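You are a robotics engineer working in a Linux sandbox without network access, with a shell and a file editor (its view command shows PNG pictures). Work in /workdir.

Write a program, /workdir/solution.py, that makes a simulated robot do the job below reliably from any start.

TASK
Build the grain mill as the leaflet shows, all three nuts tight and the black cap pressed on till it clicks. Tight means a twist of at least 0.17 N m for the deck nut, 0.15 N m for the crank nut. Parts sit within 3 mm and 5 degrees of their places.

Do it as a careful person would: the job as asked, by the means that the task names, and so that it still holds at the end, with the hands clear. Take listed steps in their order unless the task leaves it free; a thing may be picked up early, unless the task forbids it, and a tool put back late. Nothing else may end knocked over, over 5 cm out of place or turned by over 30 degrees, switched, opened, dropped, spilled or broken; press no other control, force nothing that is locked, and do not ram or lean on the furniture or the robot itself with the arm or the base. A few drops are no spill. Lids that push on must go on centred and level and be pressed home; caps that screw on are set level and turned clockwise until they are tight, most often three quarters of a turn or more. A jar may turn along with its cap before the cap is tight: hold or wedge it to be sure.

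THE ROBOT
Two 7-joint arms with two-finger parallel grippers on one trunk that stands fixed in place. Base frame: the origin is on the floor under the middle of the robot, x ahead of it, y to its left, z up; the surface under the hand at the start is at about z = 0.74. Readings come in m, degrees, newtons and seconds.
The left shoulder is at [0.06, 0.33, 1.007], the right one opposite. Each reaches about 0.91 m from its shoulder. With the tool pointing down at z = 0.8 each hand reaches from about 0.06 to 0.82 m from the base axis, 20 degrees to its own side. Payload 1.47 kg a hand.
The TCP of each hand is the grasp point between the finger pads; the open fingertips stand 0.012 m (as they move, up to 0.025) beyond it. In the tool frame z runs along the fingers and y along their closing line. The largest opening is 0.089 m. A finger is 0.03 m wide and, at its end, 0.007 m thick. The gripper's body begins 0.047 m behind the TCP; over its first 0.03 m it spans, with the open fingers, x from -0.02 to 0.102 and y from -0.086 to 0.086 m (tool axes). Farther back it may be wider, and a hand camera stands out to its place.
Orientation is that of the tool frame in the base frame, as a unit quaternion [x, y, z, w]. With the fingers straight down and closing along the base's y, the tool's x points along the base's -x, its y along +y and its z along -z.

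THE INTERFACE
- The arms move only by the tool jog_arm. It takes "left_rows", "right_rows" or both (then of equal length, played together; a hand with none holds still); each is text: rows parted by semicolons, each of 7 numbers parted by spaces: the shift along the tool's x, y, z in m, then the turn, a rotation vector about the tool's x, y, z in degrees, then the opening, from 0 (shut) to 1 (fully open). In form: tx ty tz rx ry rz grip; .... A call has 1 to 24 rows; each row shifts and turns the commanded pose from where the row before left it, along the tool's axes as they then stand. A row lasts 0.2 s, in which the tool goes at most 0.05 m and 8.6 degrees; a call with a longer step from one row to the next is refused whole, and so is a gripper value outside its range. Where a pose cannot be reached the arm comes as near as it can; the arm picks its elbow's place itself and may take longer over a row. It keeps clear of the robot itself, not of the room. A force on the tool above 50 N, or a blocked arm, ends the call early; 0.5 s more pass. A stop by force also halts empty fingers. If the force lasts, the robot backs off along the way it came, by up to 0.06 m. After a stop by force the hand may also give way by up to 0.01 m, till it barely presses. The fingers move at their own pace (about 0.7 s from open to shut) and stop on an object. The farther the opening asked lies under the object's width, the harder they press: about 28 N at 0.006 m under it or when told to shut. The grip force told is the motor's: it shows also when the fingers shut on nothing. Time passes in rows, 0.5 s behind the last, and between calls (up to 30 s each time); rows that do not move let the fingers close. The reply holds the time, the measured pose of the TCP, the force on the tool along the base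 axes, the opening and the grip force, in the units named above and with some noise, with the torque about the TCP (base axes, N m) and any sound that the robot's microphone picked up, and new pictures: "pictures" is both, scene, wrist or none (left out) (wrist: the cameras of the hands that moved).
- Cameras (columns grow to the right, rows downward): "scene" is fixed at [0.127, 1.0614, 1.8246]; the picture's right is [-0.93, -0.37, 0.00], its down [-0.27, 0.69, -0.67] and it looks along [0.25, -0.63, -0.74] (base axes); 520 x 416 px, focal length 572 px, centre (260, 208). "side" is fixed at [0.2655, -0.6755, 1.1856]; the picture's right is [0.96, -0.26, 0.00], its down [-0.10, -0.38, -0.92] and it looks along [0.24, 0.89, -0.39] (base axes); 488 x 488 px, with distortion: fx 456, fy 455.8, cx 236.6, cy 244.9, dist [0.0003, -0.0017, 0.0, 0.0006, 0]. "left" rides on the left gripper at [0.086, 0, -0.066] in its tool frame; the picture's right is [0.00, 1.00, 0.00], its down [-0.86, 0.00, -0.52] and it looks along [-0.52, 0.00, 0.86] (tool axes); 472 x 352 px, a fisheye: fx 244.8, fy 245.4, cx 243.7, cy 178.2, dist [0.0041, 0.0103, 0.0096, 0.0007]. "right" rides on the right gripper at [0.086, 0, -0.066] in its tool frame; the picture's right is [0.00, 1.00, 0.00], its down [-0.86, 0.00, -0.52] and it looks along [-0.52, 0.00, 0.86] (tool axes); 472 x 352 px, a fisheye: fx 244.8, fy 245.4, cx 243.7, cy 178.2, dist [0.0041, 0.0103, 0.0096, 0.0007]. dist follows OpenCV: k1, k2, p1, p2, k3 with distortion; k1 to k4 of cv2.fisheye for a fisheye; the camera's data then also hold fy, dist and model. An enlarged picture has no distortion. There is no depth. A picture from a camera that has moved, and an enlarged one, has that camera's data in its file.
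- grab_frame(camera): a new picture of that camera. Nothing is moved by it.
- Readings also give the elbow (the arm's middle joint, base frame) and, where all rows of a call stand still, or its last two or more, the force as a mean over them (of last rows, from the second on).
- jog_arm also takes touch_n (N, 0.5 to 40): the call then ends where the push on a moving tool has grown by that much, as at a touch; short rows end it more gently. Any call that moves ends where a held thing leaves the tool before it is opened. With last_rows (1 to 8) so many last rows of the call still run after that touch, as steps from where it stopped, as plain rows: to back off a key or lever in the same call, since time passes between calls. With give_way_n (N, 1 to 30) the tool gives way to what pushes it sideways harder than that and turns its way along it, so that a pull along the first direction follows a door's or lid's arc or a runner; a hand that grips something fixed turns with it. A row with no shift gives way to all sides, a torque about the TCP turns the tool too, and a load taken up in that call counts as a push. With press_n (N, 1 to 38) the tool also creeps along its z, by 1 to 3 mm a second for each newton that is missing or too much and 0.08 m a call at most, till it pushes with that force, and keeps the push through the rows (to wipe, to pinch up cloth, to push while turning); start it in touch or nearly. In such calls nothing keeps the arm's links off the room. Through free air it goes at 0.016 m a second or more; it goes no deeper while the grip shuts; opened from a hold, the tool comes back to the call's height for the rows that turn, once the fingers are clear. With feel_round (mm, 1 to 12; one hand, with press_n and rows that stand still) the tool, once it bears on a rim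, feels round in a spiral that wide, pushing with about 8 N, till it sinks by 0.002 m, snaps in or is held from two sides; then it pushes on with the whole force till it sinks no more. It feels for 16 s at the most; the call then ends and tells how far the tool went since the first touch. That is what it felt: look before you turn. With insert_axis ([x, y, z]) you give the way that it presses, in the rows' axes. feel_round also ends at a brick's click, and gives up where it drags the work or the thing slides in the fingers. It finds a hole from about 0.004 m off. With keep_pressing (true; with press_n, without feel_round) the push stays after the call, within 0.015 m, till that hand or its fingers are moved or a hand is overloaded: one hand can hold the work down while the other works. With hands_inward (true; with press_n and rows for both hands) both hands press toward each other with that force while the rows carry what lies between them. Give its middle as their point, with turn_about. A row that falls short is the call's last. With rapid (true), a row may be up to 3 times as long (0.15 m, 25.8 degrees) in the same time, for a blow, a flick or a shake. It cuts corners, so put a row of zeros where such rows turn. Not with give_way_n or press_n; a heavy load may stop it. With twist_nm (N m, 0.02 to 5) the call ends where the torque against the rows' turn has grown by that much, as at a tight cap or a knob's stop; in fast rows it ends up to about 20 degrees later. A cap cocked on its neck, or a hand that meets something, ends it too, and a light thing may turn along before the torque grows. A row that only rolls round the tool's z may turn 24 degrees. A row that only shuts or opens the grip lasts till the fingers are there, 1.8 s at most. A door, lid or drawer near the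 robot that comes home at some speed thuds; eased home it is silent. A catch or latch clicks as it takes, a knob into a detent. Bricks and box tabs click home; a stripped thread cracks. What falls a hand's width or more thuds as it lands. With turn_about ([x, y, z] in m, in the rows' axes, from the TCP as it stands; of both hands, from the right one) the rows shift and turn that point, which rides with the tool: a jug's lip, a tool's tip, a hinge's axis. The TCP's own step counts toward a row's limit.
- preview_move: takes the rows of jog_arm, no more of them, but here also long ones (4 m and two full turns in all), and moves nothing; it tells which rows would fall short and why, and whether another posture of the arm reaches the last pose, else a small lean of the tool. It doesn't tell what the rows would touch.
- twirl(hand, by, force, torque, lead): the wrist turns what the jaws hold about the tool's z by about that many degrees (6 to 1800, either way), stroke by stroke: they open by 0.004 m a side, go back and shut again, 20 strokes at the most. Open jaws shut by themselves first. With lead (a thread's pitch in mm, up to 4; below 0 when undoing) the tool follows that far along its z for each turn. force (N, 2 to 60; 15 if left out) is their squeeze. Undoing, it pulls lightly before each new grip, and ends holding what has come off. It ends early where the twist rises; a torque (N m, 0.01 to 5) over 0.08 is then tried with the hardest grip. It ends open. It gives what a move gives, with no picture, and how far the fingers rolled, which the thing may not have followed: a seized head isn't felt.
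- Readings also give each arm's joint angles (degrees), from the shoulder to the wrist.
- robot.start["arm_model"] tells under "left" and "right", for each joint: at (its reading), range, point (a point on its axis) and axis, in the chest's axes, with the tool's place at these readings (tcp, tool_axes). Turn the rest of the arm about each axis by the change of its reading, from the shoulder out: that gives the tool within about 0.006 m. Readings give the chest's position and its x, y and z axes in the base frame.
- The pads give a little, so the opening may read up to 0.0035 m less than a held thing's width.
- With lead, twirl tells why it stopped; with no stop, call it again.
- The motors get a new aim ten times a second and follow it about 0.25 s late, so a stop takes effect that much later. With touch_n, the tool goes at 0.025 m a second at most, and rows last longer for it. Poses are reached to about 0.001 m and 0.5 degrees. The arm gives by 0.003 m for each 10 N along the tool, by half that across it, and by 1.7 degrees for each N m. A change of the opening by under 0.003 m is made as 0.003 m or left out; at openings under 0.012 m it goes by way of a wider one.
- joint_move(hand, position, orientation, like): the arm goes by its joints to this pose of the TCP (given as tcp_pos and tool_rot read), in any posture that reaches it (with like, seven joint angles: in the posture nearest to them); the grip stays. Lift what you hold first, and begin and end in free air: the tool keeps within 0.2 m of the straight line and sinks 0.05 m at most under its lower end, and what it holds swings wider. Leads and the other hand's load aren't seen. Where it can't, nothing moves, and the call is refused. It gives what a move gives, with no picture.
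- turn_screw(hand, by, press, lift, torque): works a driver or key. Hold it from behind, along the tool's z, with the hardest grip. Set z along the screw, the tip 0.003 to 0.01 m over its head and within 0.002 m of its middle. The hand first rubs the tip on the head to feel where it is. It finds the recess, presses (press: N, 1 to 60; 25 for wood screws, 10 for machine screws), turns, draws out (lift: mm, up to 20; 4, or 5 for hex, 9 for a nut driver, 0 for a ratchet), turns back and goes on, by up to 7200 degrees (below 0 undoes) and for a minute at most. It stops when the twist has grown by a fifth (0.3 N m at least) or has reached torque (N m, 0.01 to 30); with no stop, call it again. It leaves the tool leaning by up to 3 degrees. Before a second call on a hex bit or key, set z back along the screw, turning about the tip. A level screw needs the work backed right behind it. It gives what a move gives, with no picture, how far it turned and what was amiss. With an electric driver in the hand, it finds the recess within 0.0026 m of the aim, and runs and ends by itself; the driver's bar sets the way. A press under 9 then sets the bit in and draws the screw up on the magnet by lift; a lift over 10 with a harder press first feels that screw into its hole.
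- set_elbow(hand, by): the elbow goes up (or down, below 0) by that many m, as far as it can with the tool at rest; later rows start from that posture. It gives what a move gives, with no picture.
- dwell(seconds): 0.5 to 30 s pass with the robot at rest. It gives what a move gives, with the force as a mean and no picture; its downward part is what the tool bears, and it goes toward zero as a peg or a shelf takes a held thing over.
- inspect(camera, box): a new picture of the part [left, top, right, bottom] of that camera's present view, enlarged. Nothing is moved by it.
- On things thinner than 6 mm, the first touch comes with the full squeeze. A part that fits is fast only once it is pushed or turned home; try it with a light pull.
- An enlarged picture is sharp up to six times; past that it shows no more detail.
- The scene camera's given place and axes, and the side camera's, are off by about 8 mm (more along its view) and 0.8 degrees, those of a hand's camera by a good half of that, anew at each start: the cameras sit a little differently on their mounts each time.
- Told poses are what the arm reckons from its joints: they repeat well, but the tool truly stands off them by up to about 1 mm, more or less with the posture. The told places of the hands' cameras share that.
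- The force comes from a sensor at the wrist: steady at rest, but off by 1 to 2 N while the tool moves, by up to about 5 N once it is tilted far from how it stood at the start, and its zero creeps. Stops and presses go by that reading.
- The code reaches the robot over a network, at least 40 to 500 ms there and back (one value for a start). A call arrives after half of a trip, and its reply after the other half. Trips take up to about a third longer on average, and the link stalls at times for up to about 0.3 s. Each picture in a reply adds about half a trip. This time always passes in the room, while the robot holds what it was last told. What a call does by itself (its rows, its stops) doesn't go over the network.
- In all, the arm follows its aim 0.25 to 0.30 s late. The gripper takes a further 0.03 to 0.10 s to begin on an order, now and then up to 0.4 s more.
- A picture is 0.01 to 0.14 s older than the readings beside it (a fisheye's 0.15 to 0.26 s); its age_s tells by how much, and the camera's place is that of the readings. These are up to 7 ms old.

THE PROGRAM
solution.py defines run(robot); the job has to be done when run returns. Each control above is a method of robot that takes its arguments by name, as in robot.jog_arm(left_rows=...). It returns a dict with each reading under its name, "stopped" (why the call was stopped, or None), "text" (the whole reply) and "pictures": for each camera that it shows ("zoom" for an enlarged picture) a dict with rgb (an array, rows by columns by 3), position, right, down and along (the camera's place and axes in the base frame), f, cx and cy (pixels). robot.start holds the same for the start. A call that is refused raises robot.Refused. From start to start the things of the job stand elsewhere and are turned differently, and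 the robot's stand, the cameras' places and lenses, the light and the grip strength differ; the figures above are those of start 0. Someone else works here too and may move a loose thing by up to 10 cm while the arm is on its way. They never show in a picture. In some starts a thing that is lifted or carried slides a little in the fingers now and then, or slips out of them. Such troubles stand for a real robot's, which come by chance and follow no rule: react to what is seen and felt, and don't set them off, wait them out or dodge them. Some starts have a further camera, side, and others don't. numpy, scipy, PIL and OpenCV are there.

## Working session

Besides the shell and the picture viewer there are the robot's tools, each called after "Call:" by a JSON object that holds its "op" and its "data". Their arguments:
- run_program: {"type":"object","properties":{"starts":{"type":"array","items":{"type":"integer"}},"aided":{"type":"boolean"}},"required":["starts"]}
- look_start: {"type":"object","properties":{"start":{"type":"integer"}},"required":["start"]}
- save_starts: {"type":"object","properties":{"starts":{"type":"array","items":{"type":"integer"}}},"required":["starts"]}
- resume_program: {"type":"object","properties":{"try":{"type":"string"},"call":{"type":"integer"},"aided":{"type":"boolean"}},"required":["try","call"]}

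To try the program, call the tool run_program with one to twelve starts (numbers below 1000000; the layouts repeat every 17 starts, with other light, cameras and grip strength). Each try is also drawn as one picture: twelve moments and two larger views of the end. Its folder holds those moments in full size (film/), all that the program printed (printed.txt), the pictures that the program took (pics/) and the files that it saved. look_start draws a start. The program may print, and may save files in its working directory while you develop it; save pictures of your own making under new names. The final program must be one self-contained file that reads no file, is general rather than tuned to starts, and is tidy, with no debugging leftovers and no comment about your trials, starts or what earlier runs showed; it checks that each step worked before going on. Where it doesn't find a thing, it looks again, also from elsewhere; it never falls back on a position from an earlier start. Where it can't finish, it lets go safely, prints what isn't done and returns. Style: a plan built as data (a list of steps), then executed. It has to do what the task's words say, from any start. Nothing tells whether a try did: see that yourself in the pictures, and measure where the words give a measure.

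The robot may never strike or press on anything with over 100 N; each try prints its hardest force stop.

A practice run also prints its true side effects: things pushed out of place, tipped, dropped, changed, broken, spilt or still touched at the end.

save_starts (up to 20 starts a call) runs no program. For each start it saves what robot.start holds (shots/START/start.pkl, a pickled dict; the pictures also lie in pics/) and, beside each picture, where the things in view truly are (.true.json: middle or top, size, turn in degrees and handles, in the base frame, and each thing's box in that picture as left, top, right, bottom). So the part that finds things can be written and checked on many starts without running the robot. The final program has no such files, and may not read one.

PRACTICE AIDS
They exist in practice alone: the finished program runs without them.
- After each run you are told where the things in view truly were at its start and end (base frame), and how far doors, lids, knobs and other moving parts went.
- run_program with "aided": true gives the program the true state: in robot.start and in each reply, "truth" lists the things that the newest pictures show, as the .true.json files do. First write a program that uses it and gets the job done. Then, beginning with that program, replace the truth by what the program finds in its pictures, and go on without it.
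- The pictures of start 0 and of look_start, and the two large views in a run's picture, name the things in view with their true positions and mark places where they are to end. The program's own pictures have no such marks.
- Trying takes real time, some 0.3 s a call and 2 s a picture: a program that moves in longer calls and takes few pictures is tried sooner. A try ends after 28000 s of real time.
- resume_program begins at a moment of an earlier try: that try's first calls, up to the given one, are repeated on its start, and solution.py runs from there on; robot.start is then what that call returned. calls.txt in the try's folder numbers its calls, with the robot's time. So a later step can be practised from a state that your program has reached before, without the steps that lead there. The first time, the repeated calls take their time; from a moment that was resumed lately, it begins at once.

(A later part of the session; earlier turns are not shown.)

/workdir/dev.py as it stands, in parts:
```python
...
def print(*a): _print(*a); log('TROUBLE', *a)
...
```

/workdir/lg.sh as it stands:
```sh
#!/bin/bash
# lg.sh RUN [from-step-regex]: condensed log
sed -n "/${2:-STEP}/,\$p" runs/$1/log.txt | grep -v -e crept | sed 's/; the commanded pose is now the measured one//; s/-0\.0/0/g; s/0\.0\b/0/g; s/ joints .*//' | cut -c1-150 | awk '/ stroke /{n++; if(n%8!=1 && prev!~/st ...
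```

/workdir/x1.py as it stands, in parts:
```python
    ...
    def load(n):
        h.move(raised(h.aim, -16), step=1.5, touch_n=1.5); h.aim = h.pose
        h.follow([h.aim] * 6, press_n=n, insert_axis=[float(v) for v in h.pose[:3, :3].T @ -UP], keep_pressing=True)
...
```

Call:
{"op": "run_program", "data": {"starts": [0,2,3,4,6,8,9,10,12,13,14,15]}}

```text
start 0: the program ran to its end; ended at 384 s after 211 calls; force stops 0; side effects: none; picture: runs/051_start0/film.png
truly, at the start (base frame, m): mill base middle [0.616, 0.151, 0.798], turned -87.0 degrees; notched side panel middle [0.671, 0.506, 0.783], turned -103.0 degrees; plain back panel middle [0.706, 0.497, 0.783], turned -103.0 degrees; notched side panel middle [0.741, 0.489, 0.783], turned -103.0 degrees; meal drawer middle [0.607, 0.352, 0.776], turned -90.0 degrees; spindle bridge middle [0.431, 0.245, 0.75], turned 53.0 degrees; square spindle middle [0.666, 0.027, 0.806], turned -73.0 degrees; gap ring middle [0.563, -0.106, 0.743], turned 7.0 degrees; cone burr middle [0.431, -0.184, 0.75], turned 45.0 degrees; bearing sleeve middle [0.658, -0.203, 0.765], turned -119.0 degrees; mill deck middle [0.482, 0.528, 0.754], turned 148.0 degrees; ring burr middle [0.575, 0.008, 0.753], turned 25.0 degrees; copper hopper middle [0.702, -0.088, 0.762], turned -90.0 degrees; mill crank middle [0.558, -0.166, 0.766], turned 24.0 degrees; crank grip middle [0.462, -0.007, 0.755], turned -6.0 degrees; deck nut middle [0.506, 0.171, 0.746], turned -40.0 degrees
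truly, at the end (base frame, m): mill base middle [0.616, 0.151, 0.798], turned -87.0 degrees; notched side panel middle [0.671, 0.506, 0.783], turned -103.0 degrees; plain back panel middle [0.706, 0.497, 0.783], turned -103.0 degrees; notched side panel middle [0.741, 0.489, 0.783], turned -103.0 degrees; meal drawer middle [0.607, 0.352, 0.776], turned -90.0 degrees; spindle bridge middle [0.431, 0.245, 0.75], turned 53.0 degrees; square spindle middle [0.404, -0.02, 0.746], turned -102.0 degrees; gap ring middle [0.563, -0.106, 0.743], turned 7.0 degrees; cone burr middle [0.458, -0.118, 0.75], turned 98.0 degrees; bearing sleeve middle [0.658, -0.203, 0.765], turned -119.0 degrees; mill deck middle [0.482, 0.528, 0.754], turned 148.0 degrees; ring burr middle [0.575, 0.008, 0.753], turned 25.0 degrees; copper hopper middle [0.702, -0.088, 0.762], turned -90.0 degrees; mill crank middle [0.558, -0.166, 0.766], turned 24.0 degrees; crank grip middle [0.503, -0.008, 0.755], turned 54.0 degrees; deck nut middle [0.506, 0.171, 0.746], turned -40.0 degrees
recover cap: the arm was stopped on its way: left hand out of reach, approached as far as the arm can
recover cap: the arm was stopped on its way: left hand out of reach, approached as far as the arm can
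recover cap: the arm was stopped on its way: left hand out of reach, approached as far as the arm can
recover cap: the arm was stopped on its way: left hand out of reach, approached as far as the arm can
recover cap: the arm was stopped on its way: left hand out of reach, approached as far as the arm can
recover cap: the arm was stopped on its way: left hand out of reach, approached as far as the arm can
recover cap: the arm was stopped on its way: left hand out of reach, approached as far as the arm can

start 2: the program ran to its end; ended at 301 s after 141 calls; force stops 0; side effects: none; picture: runs/051_start2/film.png
truly, at the start (base frame, m): mill base middle [0.609, -0.057, 0.798], turned -86.0 degrees; notched side panel middle [0.732, 0.278, 0.783], turned -116.0 degrees; plain back panel middle [0.765, 0.262, 0.783], turned -116.0 degrees; notched side panel middle [0.797, 0.247, 0.783], turned -116.0 degrees; meal drawer middle [0.395, 0.012, 0.776], turned -169.0 degrees; spindle bridge middle [0.595, 0.119, 0.75], turned 151.0 degrees; square spindle middle [0.678, -0.194, 0.806], turned -80.0 degrees; gap ring middle [0.574, -0.343, 0.743], turned 102.0 degrees; cone burr middle [0.377, -0.108, 0.75], turned 161.0 degrees; bearing sleeve middle [0.33, -0.082, 0.765], turned 2.0 degrees; mill deck middle [0.422, 0.2, 0.754], turned 31.0 degrees; ring burr middle [0.476, -0.167, 0.753], turned -96.0 degrees; copper hopper middle [0.677, -0.305, 0.762], turned -163.0 degrees; mill crank middle [0.546, -0.261, 0.766], turned 73.0 degrees; crank grip middle [0.573, -0.46, 0.755], turned 59.0 degrees; deck nut middle [0.541, -0.184, 0.746], turned 67.0 degrees
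truly, at the end (base frame, m): mill base middle [0.609, -0.057, 0.798], turned -86.0 degrees; notched side panel middle [0.732, 0.278, 0.783], turned -116.0 degrees; plain back panel middle [0.765, 0.262, 0.783], turned -116.0 degrees; notched side panel middle [0.797, 0.247, 0.783], turned -116.0 degrees; meal drawer middle [0.395, 0.012, 0.776], turned -169.0 degrees; spindle bridge middle [0.595, 0.119, 0.75], turned 151.0 degrees; square spindle middle [0.678, -0.194, 0.806], turned -80.0 degrees; gap ring middle [0.574, -0.343, 0.743], turned 102.0 degrees; cone burr middle [0.377, -0.108, 0.75], turned 161.0 degrees; bearing sleeve middle [0.33, -0.082, 0.765], turned 2.0 degrees; mill deck middle [0.422, 0.2, 0.754], turned 31.0 degrees; ring burr middle [0.476, -0.167, 0.753], turned -96.0 degrees; copper hopper middle [0.475, 0.385, 0.762], turned -179.0 degrees; mill crank middle [0.546, -0.261, 0.766], turned 73.0 degrees; crank grip middle [0.573, -0.46, 0.755], turned 59.0 degrees; deck nut middle [0.541, -0.184, 0.746], turned 67.0 degrees
recover hopper: the arm was stopped on its way: right hand out of reach, approached as far as the arm can
recover hopper: the arm was stopped on its way: right hand out of reach, approached as far as the arm can
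recover hopper: the arm was stopped on its way: right hand out of reach, approached as far as the arm can
recover hopper: the arm was stopped on its way: right hand out of reach, approached as far as the arm can
recover hopper: the arm was stopped on its way: right hand out of reach, approached as far as the arm can
recover hopper: the arm was stopped on its way: right hand out of reach, approached as far as the arm can
recover hopper: the arm was stopped on its way: right hand out of reach, approached as far as the arm can

start 3: the program ran to its end; ended at 446 s after 221 calls; force stops 0; side effects: none; picture: runs/051_start3/film.png
truly, at the start (base frame, m): mill base middle [0.655, 0.133, 0.798], turned -94.0 degrees; notched side panel middle [0.708, 0.46, 0.783], turned -72.0 degrees; plain back panel middle [0.742, 0.471, 0.783], turned -72.0 degrees; notched side panel middle [0.777, 0.482, 0.783], turned -72.0 degrees; meal drawer middle [0.688, 0.285, 0.776], turned -75.0 degrees; spindle bridge middle [0.538, 0.281, 0.75], turned -121.0 degrees; square spindle middle [0.696, 0.001, 0.806], turned -63.0 degrees; gap ring middle [0.508, 0.142, 0.743], turned 164.0 degrees; cone burr middle [0.48, -0.255, 0.75], turned -32.0 degrees; bearing sleeve middle [0.545, 0.062, 0.765], turned -9.0 degrees; mill deck middle [0.546, 0.552, 0.753], turned 29.0 degrees; ring burr middle [0.57, -0.061, 0.753], turned -19.0 degrees; copper hopper middle [0.698, -0.104, 0.762], turned 92.0 degrees; mill crank middle [0.399, -0.017, 0.766], turned 107.0 degrees; crank grip middle [0.484, -0.046, 0.755], turned 38.0 degrees; deck nut middle [0.326, 0.164, 0.746], turned 120.0 degrees
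truly, at the end (base frame, m): mill base middle [0.655, 0.133, 0.798], turned -94.0 degrees; notched side panel middle [0.708, 0.46, 0.783], turned -72.0 degrees; plain back panel middle [0.742, 0.471, 0.783], turned -72.0 degrees; notched side panel middle [0.777, 0.482, 0.783], turned -72.0 degrees; meal drawer middle [0.389, 0.248, 0.776], turned -46.0 degrees; spindle bridge middle [0.538, 0.281, 0.75], turned -121.0 degrees; square spindle middle [0.696, 0.001, 0.806], turned -63.0 degrees; gap ring middle [0.508, 0.142, 0.743], turned 164.0 degrees; cone burr middle [0.48, -0.255, 0.75], turned -32.0 degrees; bearing sleeve middle [0.545, 0.062, 0.765], turned -9.0 degrees; mill deck middle [0.546, 0.552, 0.753], turned 29.0 degrees; ring burr middle [0.489, -0.135, 0.753], turned -93.0 degrees; copper hopper middle [0.698, -0.104, 0.762], turned 92.0 degrees; mill crank middle [0.399, -0.017, 0.766], turned 107.0 degrees; crank grip middle [0.484, -0.046, 0.755], turned 38.0 degrees; deck nut middle [0.326, 0.164, 0.746], turned 120.0 degrees

start 4: the program ran to its end; ended at 755 s after 384 calls; force stops 0; side effects: none; picture: runs/051_start4/film.png
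truly, at the start (base frame, m): mill base middle [0.588, 0.01, 0.798], turned 0.0 degrees; notched side panel middle [0.678, 0.331, 0.783], turned -68.0 degrees; plain back panel middle [0.712, 0.344, 0.783], turned -68.0 degrees; notched side panel middle [0.745, 0.358, 0.783], turned -68.0 degrees; meal drawer middle [0.676, 0.218, 0.776], turned -104.0 degrees; spindle bridge middle [0.516, 0.181, 0.75], turned 124.0 degrees; square spindle middle [0.663, -0.154, 0.806], turned -108.0 degrees; gap ring middle [0.454, -0.237, 0.743], turned 155.0 degrees; cone burr middle [0.456, 0.027, 0.75], turned -17.0 degrees; bearing sleeve middle [0.361, 0.003, 0.765], turned 120.0 degrees; mill deck middle [0.376, 0.183, 0.746], turned -112.0 degrees; ring burr middle [0.722, -0.032, 0.753], turned -5.0 degrees; copper hopper middle [0.753, -0.309, 0.762], turned -95.0 degrees; mill crank middle [0.518, -0.239, 0.766], turned 76.0 degrees; crank grip middle [0.386, -0.133, 0.755], turned 152.0 degrees; deck nut middle [0.487, 0.416, 0.746], turned -48.0 degrees
truly, at the end (base frame, m): mill base middle [0.588, 0.01, 0.798], turned 0.0 degrees; notched side panel middle [0.678, 0.331, 0.783], turned -68.0 degrees; plain back panel middle [0.712, 0.344, 0.783], turned -68.0 degrees; notched side panel middle [0.745, 0.358, 0.783], turned -68.0 degrees; meal drawer middle [0.416, 0.328, 0.776], turned 180.0 degrees; spindle bridge middle [0.516, 0.181, 0.75], turned 124.0 degrees; square spindle middle [0.663, -0.154, 0.806], turned -108.0 degrees; gap ring middle [0.454, -0.237, 0.743], turned 155.0 degrees; cone burr middle [0.607, -0.283, 0.75], turned 22.0 degrees; bearing sleeve middle [0.361, 0.003, 0.765], turned 120.0 degrees; mill deck middle [0.374, 0.18,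 0.746], turned -110.0 degrees; ring burr middle [0.723, -0.032, 0.753], turned -4.0 degrees; copper hopper middle [0.753, -0.309, 0.762], turned -95.0 degrees; mill crank middle [0.518, -0.239, 0.766], turned 76.0 degrees; crank grip middle [0.386, -0.133, 0.755], turned 152.0 degrees; deck nut middle [0.487, 0.416, 0.746], turned -48.0 degrees
recover drawer: the fingers met something on their way to the drawer
recover drawer: the fingers met something on their way to the drawer
recover drawer: the fingers met something on their way to the drawer

start 6: the program ran to its end; ended at 1457 s after 693 calls; force stops 0; side effects: none; picture: runs/051_start6/film.png
truly, at the start (base frame, m): mill base middle [0.608, 0.058, 0.798], turned -92.0 degrees; notched side panel middle [0.68, 0.424, 0.783], turned -81.0 degrees; plain back panel middle [0.716, 0.429, 0.783], turned -81.0 degrees; notched side panel middle [0.752, 0.434, 0.783], turned -81.0 degrees; meal drawer middle [0.71, 0.275, 0.776], turned -177.0 degrees; spindle bridge middle [0.418, 0.435, 0.75], turned 74.0 degrees; square spindle middle [0.64, -0.089, 0.806], turned -117.0 degrees; gap ring middle [0.619, 0.176, 0.743], turned 83.0 degrees; cone burr middle [0.535, 0.228, 0.75], turned -51.0 degrees; bearing sleeve middle [0.475, -0.004, 0.765], turned 23.0 degrees; mill deck middle [0.555, 0.417, 0.758], turned 101.0 degrees; ring burr middle [0.453, 0.09, 0.753], turned 57.0 degrees; copper hopper middle [0.664, -0.23, 0.762], turned 129.0 degrees; mill crank middle [0.448, -0.288, 0.766], turned 38.0 degrees; crank grip middle [0.411, -0.154, 0.755], turned -2.0 degrees; deck nut middle [0.416, 0.197, 0.746], turned -73.0 degrees
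truly, at the end (base frame, m): mill base middle [0.608, 0.058, 0.798], turned -92.0 degrees; notched side panel middle [0.34, 0.05, 0.777], turned 135.0 degrees; plain back panel middle [0.716, 0.429, 0.783], turned -81.0 degrees; notched side panel middle [0.752, 0.435, 0.783], turned -81.0 degrees; meal drawer middle [0.71, 0.275, 0.776], turned -177.0 degrees; spindle bridge middle [0.393, -0.039, 0.792], turned -106.0 degrees; square spindle middle [0.652, -0.08, 0.806], turned -117.0 degrees; gap ring middle [0.619, 0.176, 0.743], turned 83.0 degrees; cone burr middle [0.535, 0.228, 0.75], turned -51.0 degrees; bearing sleeve middle [0.475, -0.004, 0.765], turned 23.0 degrees; mill deck middle [0.555, 0.417, 0.758], turned 101.0 degrees; ring burr middle [0.632, -0.134, 0.753], turned 110.0 degrees; copper hopper middle [0.664, -0.23, 0.762], turned 129.0 degrees; mill crank middle [0.508, -0.143, 0.748], turned -105.0 degrees; crank grip middle [0.411, -0.154, 0.755], turned -2.0 degrees; deck nut middle [0.416, 0.197, 0.746], turned -73.0 degrees
recover bridge: the bridge is nowhere to be seen
recover bridge: the bridge is nowhere to be seen
recover bridge: the bridge is nowhere to be seen
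recover bridge: the bridge is nowhere to be seen
recover bridge: the bridge is nowhere to be seen
recover bridge: the bridge is nowhere to be seen
recover bridge: the bridge is nowhere to be seen
recover crank: the crank is no longer where it was
recover crank: the crank is no longer where it was
recover crank: the crank is no longer where it was
recover crank: the crank is no longer where it was
recover crank: the crank is no longer where it was
recover crank: the crank is no longer where it was
recover crank: the crank is no longer where it was

start 8: the program ran to its end; ended at 402 s after 203 calls; force stops 0; side effects: none; picture: runs/051_start8/film.png
truly, at the start (base frame, m): mill base middle [0.599, 0.032, 0.798], turned -87.0 degrees; notched side panel middle [0.671, 0.361, 0.783], turned -80.0 degrees; plain back panel middle [0.707, 0.368, 0.783], turned -80.0 degrees; notched side panel middle [0.742, 0.374, 0.783], turned -80.0 degrees; meal drawer middle [0.417, 0.117, 0.776], turned 58.0 degrees; spindle bridge middle [0.383, -0.078, 0.75], turned 112.0 degrees; square spindle middle [0.72, -0.101, 0.806], turned -69.0 degrees; gap ring middle [0.487, -0.016, 0.743], turned -125.0 degrees; cone burr middle [0.395, -0.23, 0.75], turned -101.0 degrees; bearing sleeve middle [0.717, -0.001, 0.765], turned -76.0 degrees; mill deck middle [0.427, 0.275, 0.753], turned -172.0 degrees; ring burr middle [0.566, -0.124, 0.753], turned -120.0 degrees; copper hopper middle [0.699, -0.228, 0.762], turned 80.0 degrees; mill crank middle [0.529, -0.299, 0.766], turned -104.0 degrees; crank grip middle [0.482, -0.161, 0.755], turned 54.0 degrees; deck nut middle [0.701, 0.205, 0.746], turned 116.0 degrees
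truly, at the end (base frame, m): mill base middle [0.599, 0.032, 0.798], turned -87.0 degrees; notched side panel middle [0.394, -0.351, 0.777], turned -45.0 degrees; plain back panel middle [0.706, 0.368, 0.783], turned -79.0 degrees; notched side panel middle [0.742, 0.374, 0.783], turned -79.0 degrees; meal drawer middle [0.417, 0.117, 0.776], turned 58.0 degrees; spindle bridge middle [0.383, -0.078, 0.75], turned 112.0 degrees; square spindle middle [0.72, -0.101, 0.806], turned -69.0 degrees; gap ring middle [0.487, -0.016, 0.743], turned -125.0 degrees; cone burr middle [0.395, -0.23, 0.75], turned -101.0 degrees; bearing sleeve middle [0.717, -0.001, 0.765], turned -76.0 degrees; mill deck middle [0.427, 0.275, 0.753], turned -172.0 degrees; ring burr middle [0.566, -0.124, 0.753], turned -120.0 degrees; copper hopper middle [0.699, -0.228, 0.762], turned 80.0 degrees; mill crank middle [0.516, -0.264, 0.766], turned -53.0 degrees; crank grip middle [0.482, -0.161, 0.755], turned 54.0 degrees; deck nut middle [0.701, 0.205, 0.746], turned 116.0 degrees

start 9: the program ran to its end; ended at 530 s after 274 calls; force stops 0; side effects: none; picture: runs/051_start9/film.png
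truly, at the start (base frame, m): mill base middle [0.625, 0.041, 0.798], turned -91.0 degrees; notched side panel middle [0.733, 0.34, 0.783], turned -75.0 degrees; plain back panel middle [0.768, 0.35, 0.783], turned -75.0 degrees; notched side panel middle [0.802, 0.359, 0.783], turned -75.0 degrees; meal drawer middle [0.683, 0.21, 0.776], turned -27.0 degrees; spindle bridge middle [0.492, 0.047, 0.75], turned -87.0 degrees; square spindle middle [0.725, -0.092, 0.806], turned -90.0 degrees; gap ring middle [0.513, -0.086, 0.743], turned -175.0 degrees; cone burr middle [0.536, -0.178, 0.75], turned -62.0 degrees; bearing sleeve middle [0.424, 0.021, 0.765], turned -30.0 degrees; mill deck middle [0.562, 0.416, 0.757], turned 27.0 degrees; ring burr middle [0.587, -0.302, 0.753], turned 175.0 degrees; copper hopper middle [0.745, -0.279, 0.762], turned 174.0 degrees; mill crank middle [0.358, -0.228, 0.766], turned 11.0 degrees; crank grip middle [0.655, -0.122, 0.755], turned 171.0 degrees; deck nut middle [0.507, 0.15, 0.746], turned 28.0 degrees
truly, at the end (base frame, m): mill base middle [0.625, 0.041, 0.798], turned -91.0 degrees; notched side panel middle [0.733, 0.34, 0.783], turned -75.0 degrees; plain back panel middle [0.439, -0.126, 0.777], turned 90.0 degrees; notched side panel middle [0.802, 0.359, 0.783], turned -75.0 degrees; meal drawer middle [0.683, 0.21, 0.776], turned -27.0 degrees; spindle bridge middle [0.492, 0.047, 0.75], turned -87.0 degrees; square spindle middle [0.363, -0.205, 0.746], turned 108.0 degrees; gap ring middle [0.514, -0.087, 0.743], turned -176.0 degrees; cone burr middle [0.536, -0.178, 0.75], turned -62.0 degrees; bearing sleeve middle [0.424, 0.021, 0.765], turned -30.0 degrees; mill deck middle [0.562, 0.416,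 0.757], turned 27.0 degrees; ring burr middle [0.587, -0.302, 0.753], turned 175.0 degrees; copper hopper middle [0.745, -0.279, 0.762], turned 174.0 degrees; mill crank middle [0.358, -0.229, 0.766], turned 11.0 degrees; crank grip middle [0.465, -0.05, 0.755], turned 103.0 degrees; deck nut middle [0.507, 0.15, 0.746], turned 28.0 degrees
recover spindle: no hand can take the spindle to its place
recover spindle: no hand can take the spindle to its place
recover spindle: no hand can take the spindle to its place
recover spindle: no hand can take the spindle to its place
recover spindle: no hand can take the spindle to its place
recover spindle: no hand can take the spindle to its place
recover spindle: no hand can take the spindle to its place
recover back panel: the arm was stopped on its way: left hand out of reach, approached as far as the arm can
recover back panel: the arm was stopped on its way: left hand out of reach, approached as far as the arm can
recover back panel: the arm was stopped on its way: left hand out of reach, approached as far as the arm can
recover back panel: the arm was stopped on its way: left hand out of reach, approached as far as the arm can
recover back panel: the arm was stopped on its way: left hand out of reach, approached as far as the arm can
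recover back panel: the arm was stopped on its way: left hand out of reach, approached as far as the arm can
recover back panel: the arm was stopped on its way: left hand out of reach, approached as far as the arm can

start 10: the program ran to its end; ended at 533 s after 273 calls; force stops 0; side effects: none; picture: runs/051_start10/film.png
truly, at the start (base frame, m): mill base middle [0.665, -0.008, 0.798], turned -90.0 degrees; notched side panel middle [0.751, 0.322, 0.783], turned -82.0 degrees; plain back panel middle [0.787, 0.327, 0.783], turned -82.0 degrees; notched side panel middle [0.823, 0.332, 0.783], turned -82.0 degrees; meal drawer middle [0.743, 0.158, 0.776], turned 23.0 degrees; spindle bridge middle [0.502, 0.057, 0.75], turned 34.0 degrees; square spindle middle [0.782, -0.19, 0.806], turned -81.0 degrees; gap ring middle [0.458, -0.066, 0.743], turned -112.0 degrees; cone burr middle [0.592, 0.159, 0.75], turned -136.0 degrees; bearing sleeve middle [0.786, -0.01, 0.765], turned 67.0 degrees; mill deck middle [0.432, 0.19, 0.746], turned 178.0 degrees; ring burr middle [0.578, -0.142, 0.753], turned 57.0 degrees; copper hopper middle [0.683, -0.159, 0.762], turned 89.0 degrees; mill crank middle [0.681, -0.337, 0.766], turned 45.0 degrees; crank grip middle [0.446, -0.253, 0.755], turned -168.0 degrees; deck nut middle [0.523, -0.049, 0.746], turned 173.0 degrees
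truly, at the end (base frame, m): mill base middle [0.665, -0.008, 0.798], turned -90.0 degrees; notched side panel middle [0.751, 0.322, 0.783], turned -82.0 degrees; plain back panel middle [0.787, 0.327, 0.783], turned -82.0 degrees; notched side panel middle [0.823, 0.332, 0.783], turned -82.0 degrees; meal drawer middle [0.743, 0.158, 0.776], turned 23.0 degrees; spindle bridge middle [0.502, 0.057, 0.75], turned 34.0 degrees; square spindle middle [0.782, -0.19, 0.806], turned -81.0 degrees; gap ring middle [0.458, -0.066, 0.743], turned -112.0 degrees; cone burr middle [0.592, 0.159, 0.75], turned -136.0 degrees; bearing sleeve middle [0.414, 0.001, 0.765], turned 20.0 degrees; mill deck middle [0.432, 0.19, 0.746], turned 178.0 degrees; ring burr middle [0.579, -0.141, 0.753], turned 57.0 degrees; copper hopper middle [0.682, -0.159, 0.762], turned 89.0 degrees; mill crank middle [0.681, -0.337, 0.766], turned 45.0 degrees; crank grip middle [0.446, -0.253, 0.755], turned -168.0 degrees; deck nut middle [0.523, -0.049, 0.746], turned 173.0 degrees
recover crank nut: the arm was stopped on its way: right hand out of reach, approached as far as the arm can
recover crank nut: the arm was stopped on its way: right hand out of reach, approached as far as the arm can
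recover crank nut: the arm was stopped on its way: right hand out of reach, approached as far as the arm can

start 12: the program ran to its end; ended at 554 s after 299 calls; force stops 0; side effects: none; picture: runs/051_start12/film.png
truly, at the start (base frame, m): mill base middle [0.621, 0.039, 0.798], turned -85.0 degrees; notched side panel middle [0.658, 0.362, 0.783], turned -106.0 degrees; plain back panel middle [0.692, 0.353, 0.783], turned -106.0 degrees; notched side panel middle [0.727, 0.343, 0.783], turned -106.0 degrees; meal drawer middle [0.667, 0.206, 0.776], turned 30.0 degrees; spindle bridge middle [0.529, 0.222, 0.75], turned -78.0 degrees; square spindle middle [0.668, -0.115, 0.806], turned -85.0 degrees; gap ring middle [0.737, -0.041, 0.743], turned 50.0 degrees; cone burr middle [0.428, -0.295, 0.75], turned -165.0 degrees; bearing sleeve middle [0.507, -0.157, 0.765], turned -75.0 degrees; mill deck middle [0.41, 0.223, 0.746], turned -88.0 degrees; ring burr middle [0.532, -0.224, 0.753], turned 143.0 degrees; copper hopper middle [0.684, -0.249, 0.762], turned 107.0 degrees; mill crank middle [0.391, 0.046, 0.766], turned -34.0 degrees; crank grip middle [0.474, -0.026, 0.755], turned 93.0 degrees; deck nut middle [0.477, 0.128, 0.746], turned 144.0 degrees
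truly, at the end (base frame, m): mill base middle [0.621, 0.039, 0.798], turned -85.0 degrees; notched side panel middle [0.658, 0.362, 0.783], turned -106.0 degrees; plain back panel middle [0.339, -0.149, 0.777], turned 135.0 degrees; notched side panel middle [0.727, 0.343, 0.783], turned -106.0 degrees; meal drawer middle [0.666, 0.206, 0.776], turned 31.0 degrees; spindle bridge middle [0.529, 0.222, 0.75], turned -78.0 degrees; square spindle middle [0.668, -0.115, 0.806], turned -85.0 degrees; gap ring middle [0.385, 0.46, 0.743], turned -117.0 degrees; cone burr middle [0.428, -0.295, 0.75], turned -165.0 degrees; bearing sleeve middle [0.467, 0.049, 0.765], turned -27.0 degrees; mill deck middle [0.41, 0.223, 0.746], turned -88.0 degrees; ring burr middle [0.532, -0.224, 0.753], turned 143.0 degrees; copper hopper middle [0.684, -0.249, 0.762], turned 107.0 degrees; mill crank middle [0.391, 0.046, 0.766], turned -34.0 degrees; crank grip middle [0.474, -0.026, 0.755], turned 93.0 degrees; deck nut middle [0.477, 0.128, 0.746], turned 144.0 degrees

start 13: the program ran to its end; ended at 341 s after 191 calls; force stops 0; side effects: none; picture: runs/051_start13/film.png
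truly, at the start (base frame, m): mill base middle [0.663, 0.154, 0.798], turned -89.0 degrees; notched side panel middle [0.731, 0.444, 0.783], turned -97.0 degrees; plain back panel middle [0.767, 0.44, 0.783], turned -97.0 degrees; notched side panel middle [0.803, 0.436, 0.783], turned -97.0 degrees; meal drawer middle [0.631, 0.331, 0.776], turned -39.0 degrees; spindle bridge middle [0.812, 0.562, 0.75], turned -116.0 degrees; square spindle middle [0.636, -0.046, 0.806], turned -93.0 degrees; gap ring middle [0.445, -0.081, 0.743], turned -5.0 degrees; cone burr middle [0.56, -0.121, 0.75], turned -113.0 degrees; bearing sleeve middle [0.501, 0.024, 0.765], turned 171.0 degrees; mill deck middle [0.482, 0.571, 0.752], turned -134.0 degrees; ring burr middle [0.558, -0.191, 0.753], turned 6.0 degrees; copper hopper middle [0.778, -0.155, 0.762], turned -115.0 degrees; mill crank middle [0.382, -0.121, 0.766], turned -104.0 degrees; crank grip middle [0.473, 0.341, 0.755], turned -78.0 degrees; deck nut middle [0.545, 0.181, 0.746], turned -102.0 degrees
truly, at the end (base frame, m): mill base middle [0.69, 0.176, 0.798], turned -85.0 degrees; notched side panel middle [0.731, 0.444, 0.783], turned -97.0 degrees; plain back panel middle [0.767, 0.44, 0.783], turned -97.0 degrees; notched side panel middle [0.803, 0.436, 0.783], turned -97.0 degrees; meal drawer middle [0.631, 0.331, 0.776], turned -39.0 degrees; spindle bridge middle [0.812, 0.562, 0.75], turned -116.0 degrees; square spindle middle [0.636, -0.046, 0.806], turned -93.0 degrees; gap ring middle [0.445, -0.081, 0.743], turned -5.0 degrees; cone burr middle [0.56, -0.121, 0.75], turned -113.0 degrees; bearing sleeve middle [0.512, 0.003, 0.749], turned -153.0 degrees; mill deck middle [0.482, 0.571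, 0.752], turned -134.0 degrees; ring burr middle [0.558, -0.191, 0.753], turned 6.0 degrees; copper hopper middle [0.778, -0.155, 0.762], turned -115.0 degrees; mill crank middle [0.382, -0.121, 0.766], turned -104.0 degrees; crank grip middle [0.473, 0.341, 0.755], turned -78.0 degrees; deck nut middle [0.545, 0.181, 0.746], turned -102.0 degrees
recover cap: the cap is no longer where it was
recover cap: the cap is no longer where it was
recover cap: the cap is no longer where it was
recover cap: the arm was stopped on its way: left hand out of reach, approached as far as the arm can
recover cap: the arm was stopped on its way: left hand out of reach, approached as far as the arm can
recover cap: the arm was stopped on its way: left hand out of reach, approached as far as the arm can
recover cap: the arm was stopped on its way: left hand out of reach, approached as far as the arm can

start 14: the program ran to its end; ended at 702 s after 345 calls; force stops 0; side effects: none; picture: runs/051_start14/film.png
truly, at the start (base frame, m): mill base middle [0.621, 0.152, 0.798], turned -92.0 degrees; notched side panel middle [0.746, 0.474, 0.783], turned -110.0 degrees; plain back panel middle [0.78, 0.462, 0.783], turned -110.0 degrees; notched side panel middle [0.814, 0.449, 0.783], turned -110.0 degrees; meal drawer middle [0.666, 0.316, 0.776], turned 127.0 degrees; spindle bridge middle [0.566, 0.312, 0.75], turned -91.0 degrees; square spindle middle [0.715, 0.012, 0.806], turned -69.0 degrees; gap ring middle [0.5, 0.178, 0.743], turned -19.0 degrees; cone burr middle [0.43, 0.112, 0.75], turned -23.0 degrees; bearing sleeve middle [0.442, -0.11, 0.765], turned -38.0 degrees; mill deck middle [0.405, 0.38, 0.746], turned -28.0 degrees; ring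 burr middle [0.625, -0.02, 0.753], turned 150.0 degrees; copper hopper middle [0.696, -0.131, 0.762], turned -94.0 degrees; mill crank middle [0.583, -0.138, 0.766], turned -135.0 degrees; crank grip middle [0.42, 0.025, 0.755], turned 122.0 degrees; deck nut middle [0.506, 0.06, 0.746], turned 172.0 degrees
truly, at the end (base frame, m): mill base middle [0.621, 0.152, 0.798], turned -92.0 degrees; notched side panel middle [0.746, 0.474, 0.783], turned -110.0 degrees; plain back panel middle [0.78, 0.462, 0.783], turned -110.0 degrees; notched side panel middle [0.814, 0.449, 0.783], turned -110.0 degrees; meal drawer middle [0.666, 0.316, 0.776], turned 127.0 degrees; spindle bridge middle [0.566, 0.312, 0.75], turned -91.0 degrees; square spindle middle [0.715, 0.012, 0.806], turned -69.0 degrees; gap ring middle [0.433, -0.011, 0.743], turned 4.0 degrees; cone burr middle [0.43, 0.112, 0.75], turned -23.0 degrees; bearing sleeve middle [0.479, -0.021, 0.749], turned -56.0 degrees; mill deck middle [0.405, 0.38, 0.746], turned -28.0 degrees; ring burr middle [0.625, -0.02, 0.753], turned 150.0 degrees; copper hopper middle [0.371, 0.174, 0.762], turned -135.0 degrees; mill crank middle [0.583, -0.138, 0.766], turned -135.0 degrees; crank grip middle [0.42, 0.025, 0.755], turned 122.0 degrees; deck nut middle [0.506, 0.06, 0.746], turned 172.0 degrees
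recover sleeve: no hand can take the sleeve to its place
recover sleeve: no hand can take the sleeve to its place
recover sleeve: no hand can take the sleeve to its place
recover sleeve: no hand can take the sleeve to its place
recover sleeve: no hand can take the sleeve to its place
recover sleeve: no hand can take the sleeve to its place
recover sleeve: no hand can take the sleeve to its place

start 15: the program ran to its end; ended at 1819 s after 733 calls; force stops 3, the hardest at 75 N; side effects: none; picture: runs/051_start15/film.png
truly, at the start (base frame, m): mill base middle [0.646, 0.096, 0.798], turned -90.0 degrees; notched side panel middle [0.711, 0.441, 0.783], turned -123.0 degrees; plain back panel middle [0.742, 0.421, 0.783], turned -123.0 degrees; notched side panel middle [0.772, 0.401, 0.783], turned -123.0 degrees; meal drawer middle [0.718, 0.286, 0.776], turned -2.0 degrees; spindle bridge middle [0.544, 0.257, 0.75], turned -84.0 degrees; square spindle middle [0.771, 0.022, 0.806], turned -89.0 degrees; gap ring middle [0.753, 0.182, 0.743], turned -85.0 degrees; cone burr middle [0.515, -0.163, 0.75], turned 94.0 degrees; bearing sleeve middle [0.714, -0.024, 0.765], turned -12.0 degrees; mill deck middle [0.524, 0.415, 0.756], turned 143.0 degrees; ring burr middle [0.44, 0.008, 0.753], turned 97.0 degrees; copper hopper middle [0.78, -0.165, 0.762], turned 24.0 degrees; mill crank middle [0.407, -0.188, 0.766], turned -15.0 degrees; crank grip middle [0.538, -0.009, 0.755], turned 3.0 degrees; deck nut middle [0.499, 0.145, 0.746], turned -88.0 degrees
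truly, at the end (base frame, m): mill base middle [0.646, 0.096, 0.798], turned -90.0 degrees; notched side panel middle [0.711, 0.441, 0.783], turned -123.0 degrees; plain back panel middle [0.742, 0.421, 0.783], turned -123.0 degrees; notched side panel middle [0.772, 0.401, 0.783], turned -123.0 degrees; meal drawer middle [0.423, 0.062, 0.783], turned -145.0 degrees; spindle bridge middle [0.384, -0.074, 0.75], turned -94.0 degrees; square spindle middle [0.771, 0.022, 0.806], turned -89.0 degrees; gap ring middle [0.753, 0.182, 0.743], turned -85.0 degrees; cone burr middle [0.515, -0.163, 0.75], turned 94.0 degrees; bearing sleeve middle [0.714, -0.024, 0.765], turned -12.0 degrees; mill deck middle [0.524, 0.415, 0.756], turned 143.0 degrees; ring burr middle [0.528, 0.055, 0.753], turned -24.0 degrees; copper hopper middle [0.78, -0.165, 0.762], turned 24.0 degrees; mill crank middle [0.407, -0.188, 0.766], turned -15.0 degrees; crank grip middle [0.558, -0.014, 0.755], turned -8.0 degrees; deck nut middle [0.499, 0.145, 0.746], turned -88.0 degrees
recover ring burr: the arm was stopped on its way: stopped in row 20 (right hand): the force on the tool passed its limit at 62 N (the readings are from after the stop); the commanded pose is now the measured one
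recover ring burr: the arm was stopped on its way: stopped in row 20 (right hand): the force on the tool passed its limit at 75 N (the readings are from after the stop); the commanded pose is now the measured one
recover ring burr: the arm was stopped on its way: stopped in row 20 (right hand): the force on the tool passed its limit at 60 N (the readings are from after the stop); the commanded pose is now the measured one
recover ring burr: the ring burr is no longer where it was
recover ring burr: the ring burr is nowhere to be seen
recover ring burr: the ring burr is no longer where it was
recover ring burr: the ring burr is nowhere to be seen
recover bridge: the bridge is nowhere to be seen
recover bridge: the bridge is nowhere to be seen
recover bridge: the bridge is nowhere to be seen
recover bridge: the bridge is nowhere to be seen
recover bridge: the bridge is nowhere to be seen
recover bridge: the bridge is nowhere to be seen
recover bridge: the bridge is nowhere to be seen
recover drawer: the arm was stopped on its way: left hand out of reach, approached as far as the arm can
recover drawer: the arm was stopped on its way: left hand out of reach, approached as far as the arm can
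recover drawer: the arm was stopped on its way: left hand out of reach, approached as far as the arm can
recover drawer: the arm was stopped on its way: left hand out of reach, approached as far as the arm can
recover drawer: the arm was stopped on its way: left hand out of reach, approached as far as the arm can
recover drawer: the arm was stopped on its way: left hand out of reach, approached as far as the arm can
recover drawer: the arm was stopped on its way: left hand out of reach, approached as far as the arm can
```

```bash
cd /workdir && grep -H "^RESULT" runs/051_*/log.txt | sed 's#runs/051_start##; s#/log.txt:RESULT##' | sort -k2 | awk '{printf "%s; ", $0} END{print ""}'; grep -h -A8 Traceback runs/051_*/log.txt | head -20; for s in 0 2 9 13 10; do echo == $s; grep -n -m1 -B7 "TROUBLE.*out of reach" runs/051_start$s/log.txt | cut -c1-260; done
```

```text
9 back panel 0 False 72; 12 back panel 0 True 45; 0 back panel 0 no drop the arm was stopped on its way: left hand out of reach, approached as far as the arm can; 13 back panel 0 no drop the arm was stopped on its way: left hand out of reach, approached as far as the arm can; 6 bridge 1 False 277; 15 bridge 1 False 281; 2 bridge 1 no drop the arm was stopped on its way: right hand out of reach, approached as far as the arm can; 4 bridge 1 no drop the arm was stopped on its way: stopped in row 22 (left hand): the arm was blocked (forearm on something outside); the commanded pose is now the measured one; 13 cap 1 False 126; 2 cap 1 no drop the arm was stopped on its way: left hand out of reach, approached as far as the arm can; 0 cap 2 False 48; 9 cap 2 no drop the arm was stopped on its way: left hand out of reach, approached as far as the arm can; 10 cap 2 no drop the arm was stopped on its way: right hand out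 of reach, approached as far as the arm can; 3 cone burr 0 no drop no hand can take the cone burr as it stands; 0 cone burr 1 True 58; 4 cone burr 1 True 61; 6 crank 1 False 255; 8 crank 1 True 61; 9 crank grip 1 True 103; 8 crank grip 1 no drop high <= 0; 15 crank nut 1 True 75; 14 crank nut 1 True 89; 10 crank nut 1 True 93; 3 crank nut 1 no drop the arm was stopped on its way: right hand out of reach, approached as far as the arm can; 3 drawer 0 True 45; 13 drawer 0 no drop the arm was stopped on its way: left hand out of reach, approached as far as the arm can; 15 drawer 1 False 49; 4 drawer 1 True 174; 12 drawer 1 no drop the arm was stopped on its way: left hand out of reach, approached as far as the arm can; 12 gap ring 1 True 60; 14 gap ring 1 True 77; 2 hopper 1 False 54; 14 hopper 1 True 59; 10 hopper 2 no drop the arm was stopped on its way: right hand out of reach, approached as far as the arm can; 6 left panel 0 True 45; 8 left panel 0 True 48; 2 left panel 0 no drop the arm was stopped on its way: right hand out of reach, approached as far as the arm can; 3 ring burr 1 True 56; 6 ring burr 1 True 57; 13 ring burr 1 no drop the arm was stopped on its way: left hand out of reach, approached as far as the arm can; 15 ring burr 2 False 269; 10 ring burr 2 no drop the arm was stopped on its way: right hand out of reach, approached as far as the arm can; 4 ring burr 2 no drop the arm was stopped on its way: right hand out of reach, approached as far as the arm can; 12 sleeve 0 True 86; 14 sleeve 1 False 37; 9 spindle 0 False 38; 0 spindle 0 True 45; 8 spindle 0 no drop high <= 0; 
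== 0
73-  #188 look l cap* sup 0.62 len 109 d [0.3 0.0 -0.1 -0.1 -0.0 -0.0]
74-FORCED cap 2 <356.1 -70.8 889.2|130.7 88.3>
75-   #193 jog_arm heard: thud
76-  #193 jaws 89.0 -> 88.7 F [1.5 -0.3 -0.6] joints [-56, -94, 116, 156, 24, -88, -77] [53, 6, 0, 162, 180, 76, 20]
77-SEARCH cap
78-   #196 jog_arm left hand out of reach, approached as far as the arm can: row 2 (row 2: the arm would meet the robot's body; short by 0.014 m and 0.0 degrees)
79-  #197 crept [0.2 0.0 -0.3]
80:TROUBLE recover cap: the arm was stopped on its way: left hand out of reach, approached as far as the arm can
== 2
37-  #116 look r hopper* sup 0.68 len 1184 d [-0.3 0.3 0.1 0.1 0.1 0.0]
38-FORCED hopper 1 <466.9 388.7 795.9|2.3 57.9>
39-  #121 jaws 89.0 -> 88.8 F [-0.7 0.2 0.8] joints [109, 110, -94, 61, 14, 34, 99] [78, 73, 0, 57, -105, 69, 132]
40-   #122 jog_arm right hand out of reach, approached as far as the arm can: row 1 (row 1: the arm would meet the robot's body; short by 0.022 m and 0.0 degrees)
41-  #123 crept [-0.2 0.3 0.1]
42-SEARCH hopper
43-   #124 jog_arm right hand out of reach, approached as far as the arm can: row 1 (row 1: the arm would meet the robot's body; short by 0.03 m and 0.0 degrees)
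44:TROUBLE recover hopper: the arm was stopped on its way: right hand out of reach, approached as far as the arm can
== 9
120-SETDOWN plain panel <440.0 -125.0 740.0|90.0 0.0>
121-  #251 look l plain panel* sup 0.73 len 418 d [0.9 0.2 -1.3 0.0 -0.3 -0.3]
122-  #253 settle n 2 was [-0.3 0.5 -1.0 -0.1 -0.7 -0.4] is [-0.3 0.2 -0.3 -0.3 -0.1 0.1]
123-  #255 lower to -6.00 at [-0.8 0.0 -0.3] F [0.0 -0.5 0.5] True
124-  #256 jaws 93.0 -> 88.8 F [0.0 -0.3 0.0] joints [96, 65, -25, 91, 111, -46, -35] [68, 36, 0, 115, -96, 57, 148]
125-   #258 jog_arm left hand out of reach, approached as far as the arm can: row 5 (row 5: the arm would meet the other arm; short by 0.02 m and 0.0 degrees)
126-  #260 crept [-0.2 0.2 1.0]
127:TROUBLE recover back panel: the arm was stopped on its way: left hand out of reach, approached as far as the arm can
== 13
64-  #170 settle n 3 was [-1.3 1.5 0.7 0.1 0.1 -0.1] is [-1.0 -0.5 0.9 -0.4 -0.3 -0.4]
65-   #171 jog_arm left hand out of reach, approached as far as the arm can: row 2 (row 2: joint 6 at its end (1 is at the shoulder); short by 0.004 m and 0.0 degrees)
66-  #173 jaws 22.7 -> 22.9 F [0.0 0.3 -0.3] joints [62, 89, 11, 29, 114, -94, -54] [63, 44, 0, 98, -58, 77, 144]
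67-  #177 look l cap sup 0.12 len 127 d [-2.5 -7.3 0.0 0.0 -0.0 -0.0]
68-TROUBLE recover cap: the cap is no longer where it was
69-SEARCH cap
70-   #178 jog_arm left hand out of reach, approached as far as the arm can: row 5 (row 5: joint 6, 7 at its end (1 is at the shoulder); short by 0.018 m and 0.0 degrees)
71:TROUBLE recover cap: the arm was stopped on its way: left hand out of reach, approached as far as the arm can
== 10
46-  #133 crept [0.3 0.0 0.5]
47-  #134 look r crank nut* sup 0.61 len 262 d [-0.3 -0.2 0.1 -0.1 0.1 0.0]
48-FORCED crank nut 1 <439.5 -109.9 824.1|30.1 88.1>
49-  #138 jaws 89.0 -> 88.8 F [0.0 -0.4 0.4] joints [131, -105, -136, 158, -46, -86, -89] [30, 22, 0, 169, 180, 100, 180]
50-SEARCH crank nut
51-   #140 jog_arm right hand out of reach, approached as far as the arm can: row 4 (row 4: joint 2, 4, 6 at its end (1 is at the shoulder); short by 0.01 m and 0.0 degrees)
52-  #141 crept [0.4 0.1 -0.3]
53:TROUBLE recover crank nut: the arm was stopped on its way: right hand out of reach, approached as far as the arm can
```

```bash
cd /workdir && for s in 0 2 3 4 6 8 9 10 12 13 14 15; do awk -v s=$s '/^TEST/{t=$2" "$3; r=0} /^RELAY/{r=1} r&&/ choose/{c=$2" l"$6" b"$8} r&&/ jaws/{j=$0; sub(/.*joints/,"",j); if(p){print s,t,c,"PUT",p,j; p=""; r=0}} r&&/^SETDOWN/{p=$0; sub(/[^<]*/,"",p)}' runs/051_start$s/log.txt; done | cut -c1-200; python - <<'EOF'
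import pickle
d=pickle.load(open('shots/0/start.pkl','rb')); m=d['arm_model']['right']; print(m['range']); print(m['point']); print(m['at'])
EOF
./lg.sh 051_start15 "TEST ring" | head -40
```

```text
4 drawer 1 left l90 b-13 PUT <415.2 289.1 776.5|90.0 90.0>  [7, 1, -8, 145, 0, 34, -92] [-1, 1, 0, 145, 0, 34, -92]
4 drawer 1 left l50 b-92 PUT <415.0 325.2 740.0|180.0 0.0>  [-14, 40, 14, 96, -8, 97, 3] [-3, 39, 0, 96, -2, 96, -2]
9 crank grip right l110 b73 PUT <429.4 -14.4 752.5|-45.0 90.0>  [65, 24, -21, 124, -22, 35, 109] [44, 23, 0, 123, -34, 38, 118]
9 crank grip left l62 b-45 PUT <464.6 -50.4 740.3|45.0 2.0>  [96, 60, -41, 92, -24, 63, 125] [65, 50, 0, 89, -56, 79, 142]
9 back panel left l65 b-135 PUT <440.0 -125.0 740.0|90.0 0.0>  [96, 65, -25, 91, 111, -46, -35] [68, 36, 0, 115, -96, 57, 148]
10  right l30 b-0 PUT <415.0 0.0 740.0|-45.0 0.0>  [46, 22, 9, 119, -42, 54, 129] [54, 22, 0, 119, -39, 52, 127]
10 crank nut right l90 b31 PUT <413.1 76.9 746.2|-45.0 30.0>  [59, 52, 15, 87, -61, 89, 147] [70, 50, 0, 88, -52, 82, 143]
12 sleeve 0 right l60 b-103 PUT <465.0 50.0 740.0|-45.0 0.0>  [61, 50, 6, 89, -60, 83, 143] [65, 49, 0, 89, -56, 80, 141]
13 cap 1 left l160 b-0 PUT <469.9 -20.1 759.8|-135.0 100.0>  [-18, 64, 49, 91, 11, 66, -120] [19, 50, 0, 88, 52, 83, -143]
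13 cap 1 left l90 b-134 PUT <462.5 -27.5 744.0|45.0 30.0>  [62, 89, 11, 29, 114, -94, -54] [63, 44, 0, 98, -58, 77, 144]
14  left l10 b45 PUT <465.0 0.0 740.0|-0.0 0.0>  [40, 27, 2, 116, -18, 37, 100] [41, 27, 0, 117, -16, 37, 99]
14 gap ring right l90 b-46 PUT <441.8 -50.0 745.2|180.0 30.0>  [-5, 91, 75, 52, -35, 118, -126] [24, 68, 0, 54, 23, 114, -158]
14 crank nut right l90 b178 PUT <491.9 -51.9 746.2|135.0 30.0>  [-1, 52, 17, 88, 35, 81, -140] [12, 51, 0, 87, 46, 87, -145]
15 ring burr right l180 b-180 PUT <516.6 85.3 768.3|-0.0 179.9>  [16, 47, 34, 90, -33, 52, -118] [43, 41, 0, 91, -1, 47, -137]
15 ring burr right l180 b-180 PUT <517.6 85.3 768.2|0.1 179.9>  [15, 47, 36, 90, -34, 53, -118] [43, 41, 0, 91, -2, 47, -137]
15 ring burr right l180 b-180 PUT <519.1 84.6 768.4|0.4 179.9>  [15, 47, 36, 90, -34, 53, -118] [42, 41, 0, 91, -2, 47, -137]
15 crank nut right l90 b1 PUT <466.9 -1.9 746.2|135.0 30.0>  [-34, 90, 75, 93, -28, 71, -97] [17, 49, 0, 90, 51, 83, -144]
[[-175.0, 175.0], [-116.0, 118.0], [-175.0, 175.0], [-3.0, 181.0], [-175.0, 175.0], [-95.0, 178.0], [-175.0, 175.0]]
[[0.06, -0.33, 0.0], [0.06, -0.33, 0.0], [0.0292, -0.3609, 0.2897], [0.0746, -0.3356, 0.2973], [0.3801, -0.1625, 0.2938], [0.3801, -0.1625, 0.2938], [0.4459, -0.1244, 0.1968]]
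[45.17, -8.56, -15.82, 111.56, -2.38, 76.71, -149.92]
TEST ring burr 2 #59
  #67 look r ring burr sup 0.60 len 829 d [-0.2 0.1 0.2 -0.1 0 0]
  choose right w 58 lean 0 bearing 75 slide 0 at <439.9 8.3 740.6|0 0.1>
  #70 look r ring burr sup 0.60 len 824 d [0.1 0 0.3 0 0 -0.1]
  #72 settle n 2 was [-0.5 -0.5 0 0.1 0.1 0] is [0.1 0 -0.8 -0.6 -0.1 0]
  #74 jaws 48.0 -> 58.0 F [0.6 0.5 0.7]
  #77 look r ring burr* sup 0.62 len 824 d [0.1 0 0 -0.1 -0.1 0]
   #80 jog_arm right hand out of reach, approached as far as the arm can: row 18 (row 18: joint 6, 7 at its end (1 is at the shoulder); short by 0.002
FORCED ring burr 2 <471.3 27.2 888.4|-141.4 87.6>
   #83 jog_arm heard: thud
  #83 jaws 89.0 -> 88.4 F [0.7 0.1 2.9]
   #84 jog_arm right hand out of reach, approached as far as the arm can: row 2 (row 2: joint 6, 7 at its end (1 is at the shoulder); short by 0.02 m 
SEARCH ring burr
FOUND <516.5 85.4 767.4|0 179.9>
RELAY ring burr <516.5 85.4 767.4|0 179.9>
  #100 look r ring burr sup 0.46 len 651 d [0.1 -0.2 0.9 0 0 0.2]
  choose right w 46.90 lean 180 bearing -180 slide 10 at <516.6 85.2 768.3|0.2 179.9>
  #103 look r ring burr sup 0.44 len 668 d [0 0.1 -0.1 0 0 -0.2]
  #103 settle n 0 was [0 -0.4 -0.2 0 0.2 0.2] is [0 -0.4 -0.2 0 0.2 0.2]
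  #105 jaws 36.9 -> 48.0 F [-0.5 0.2 0.9]
  #109 look r ring burr* sup 0.40 len 629 d [-0.4 -0.6 0.6 -0.2 1.3 0]
SETDOWN ring burr <474.5 -9.5 779.0|135.0 90>
   #111 jog_arm stops so far: 1, the hardest at 62 N stopped in row 20 (right hand): the force on the tool passed its limit at 62 N (the readings are 
   #112 dwell stops so far: 1, the hardest at 62 N
   #113 dwell stops so far: 1, the hardest at 62 N
TROUBLE recover ring burr: the arm was stopped on its way: stopped in row 20 (right hand): the force on the tool passed its limit at 62 N (the reading
   #114 jog_arm stops so far: 1, the hardest at 62 N
SETDOWN ring burr <516.6 85.3 768.3|0 179.9>
   #115 jog_arm stops so far: 1, the hardest at 62 N
   #116 jog_arm stops so far: 1, the hardest at 62 N
   #117 dwell stops so far: 1, the hardest at 62 N
  #118 look r ring burr* sup 0.39 len 631 d [-0.2 -0.1 0 0.1 0.3 0]
  #118 settle n 0 was [0.1 0 0 0.1 0.3 -0.1] is [0.1 0 0 0.1 0.3 -0.1]
   #119 jog_arm stops so far: 1, the hardest at 62 N
   #120 dwell stops so far: 1, the hardest at 62 N
   #121 jog_arm stops so far: 1, the hardest at 62 N
  #121 jaws 55.0 -> 54.4 F [-0.1 0 0.1]
   #122 jog_arm stops so far: 1, the hardest at 62 N
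RELAY ring burr <516.6 85.3 768.3|0 179.9>
   #123 jog_arm stops so far: 1, the hardest at 62 N
```

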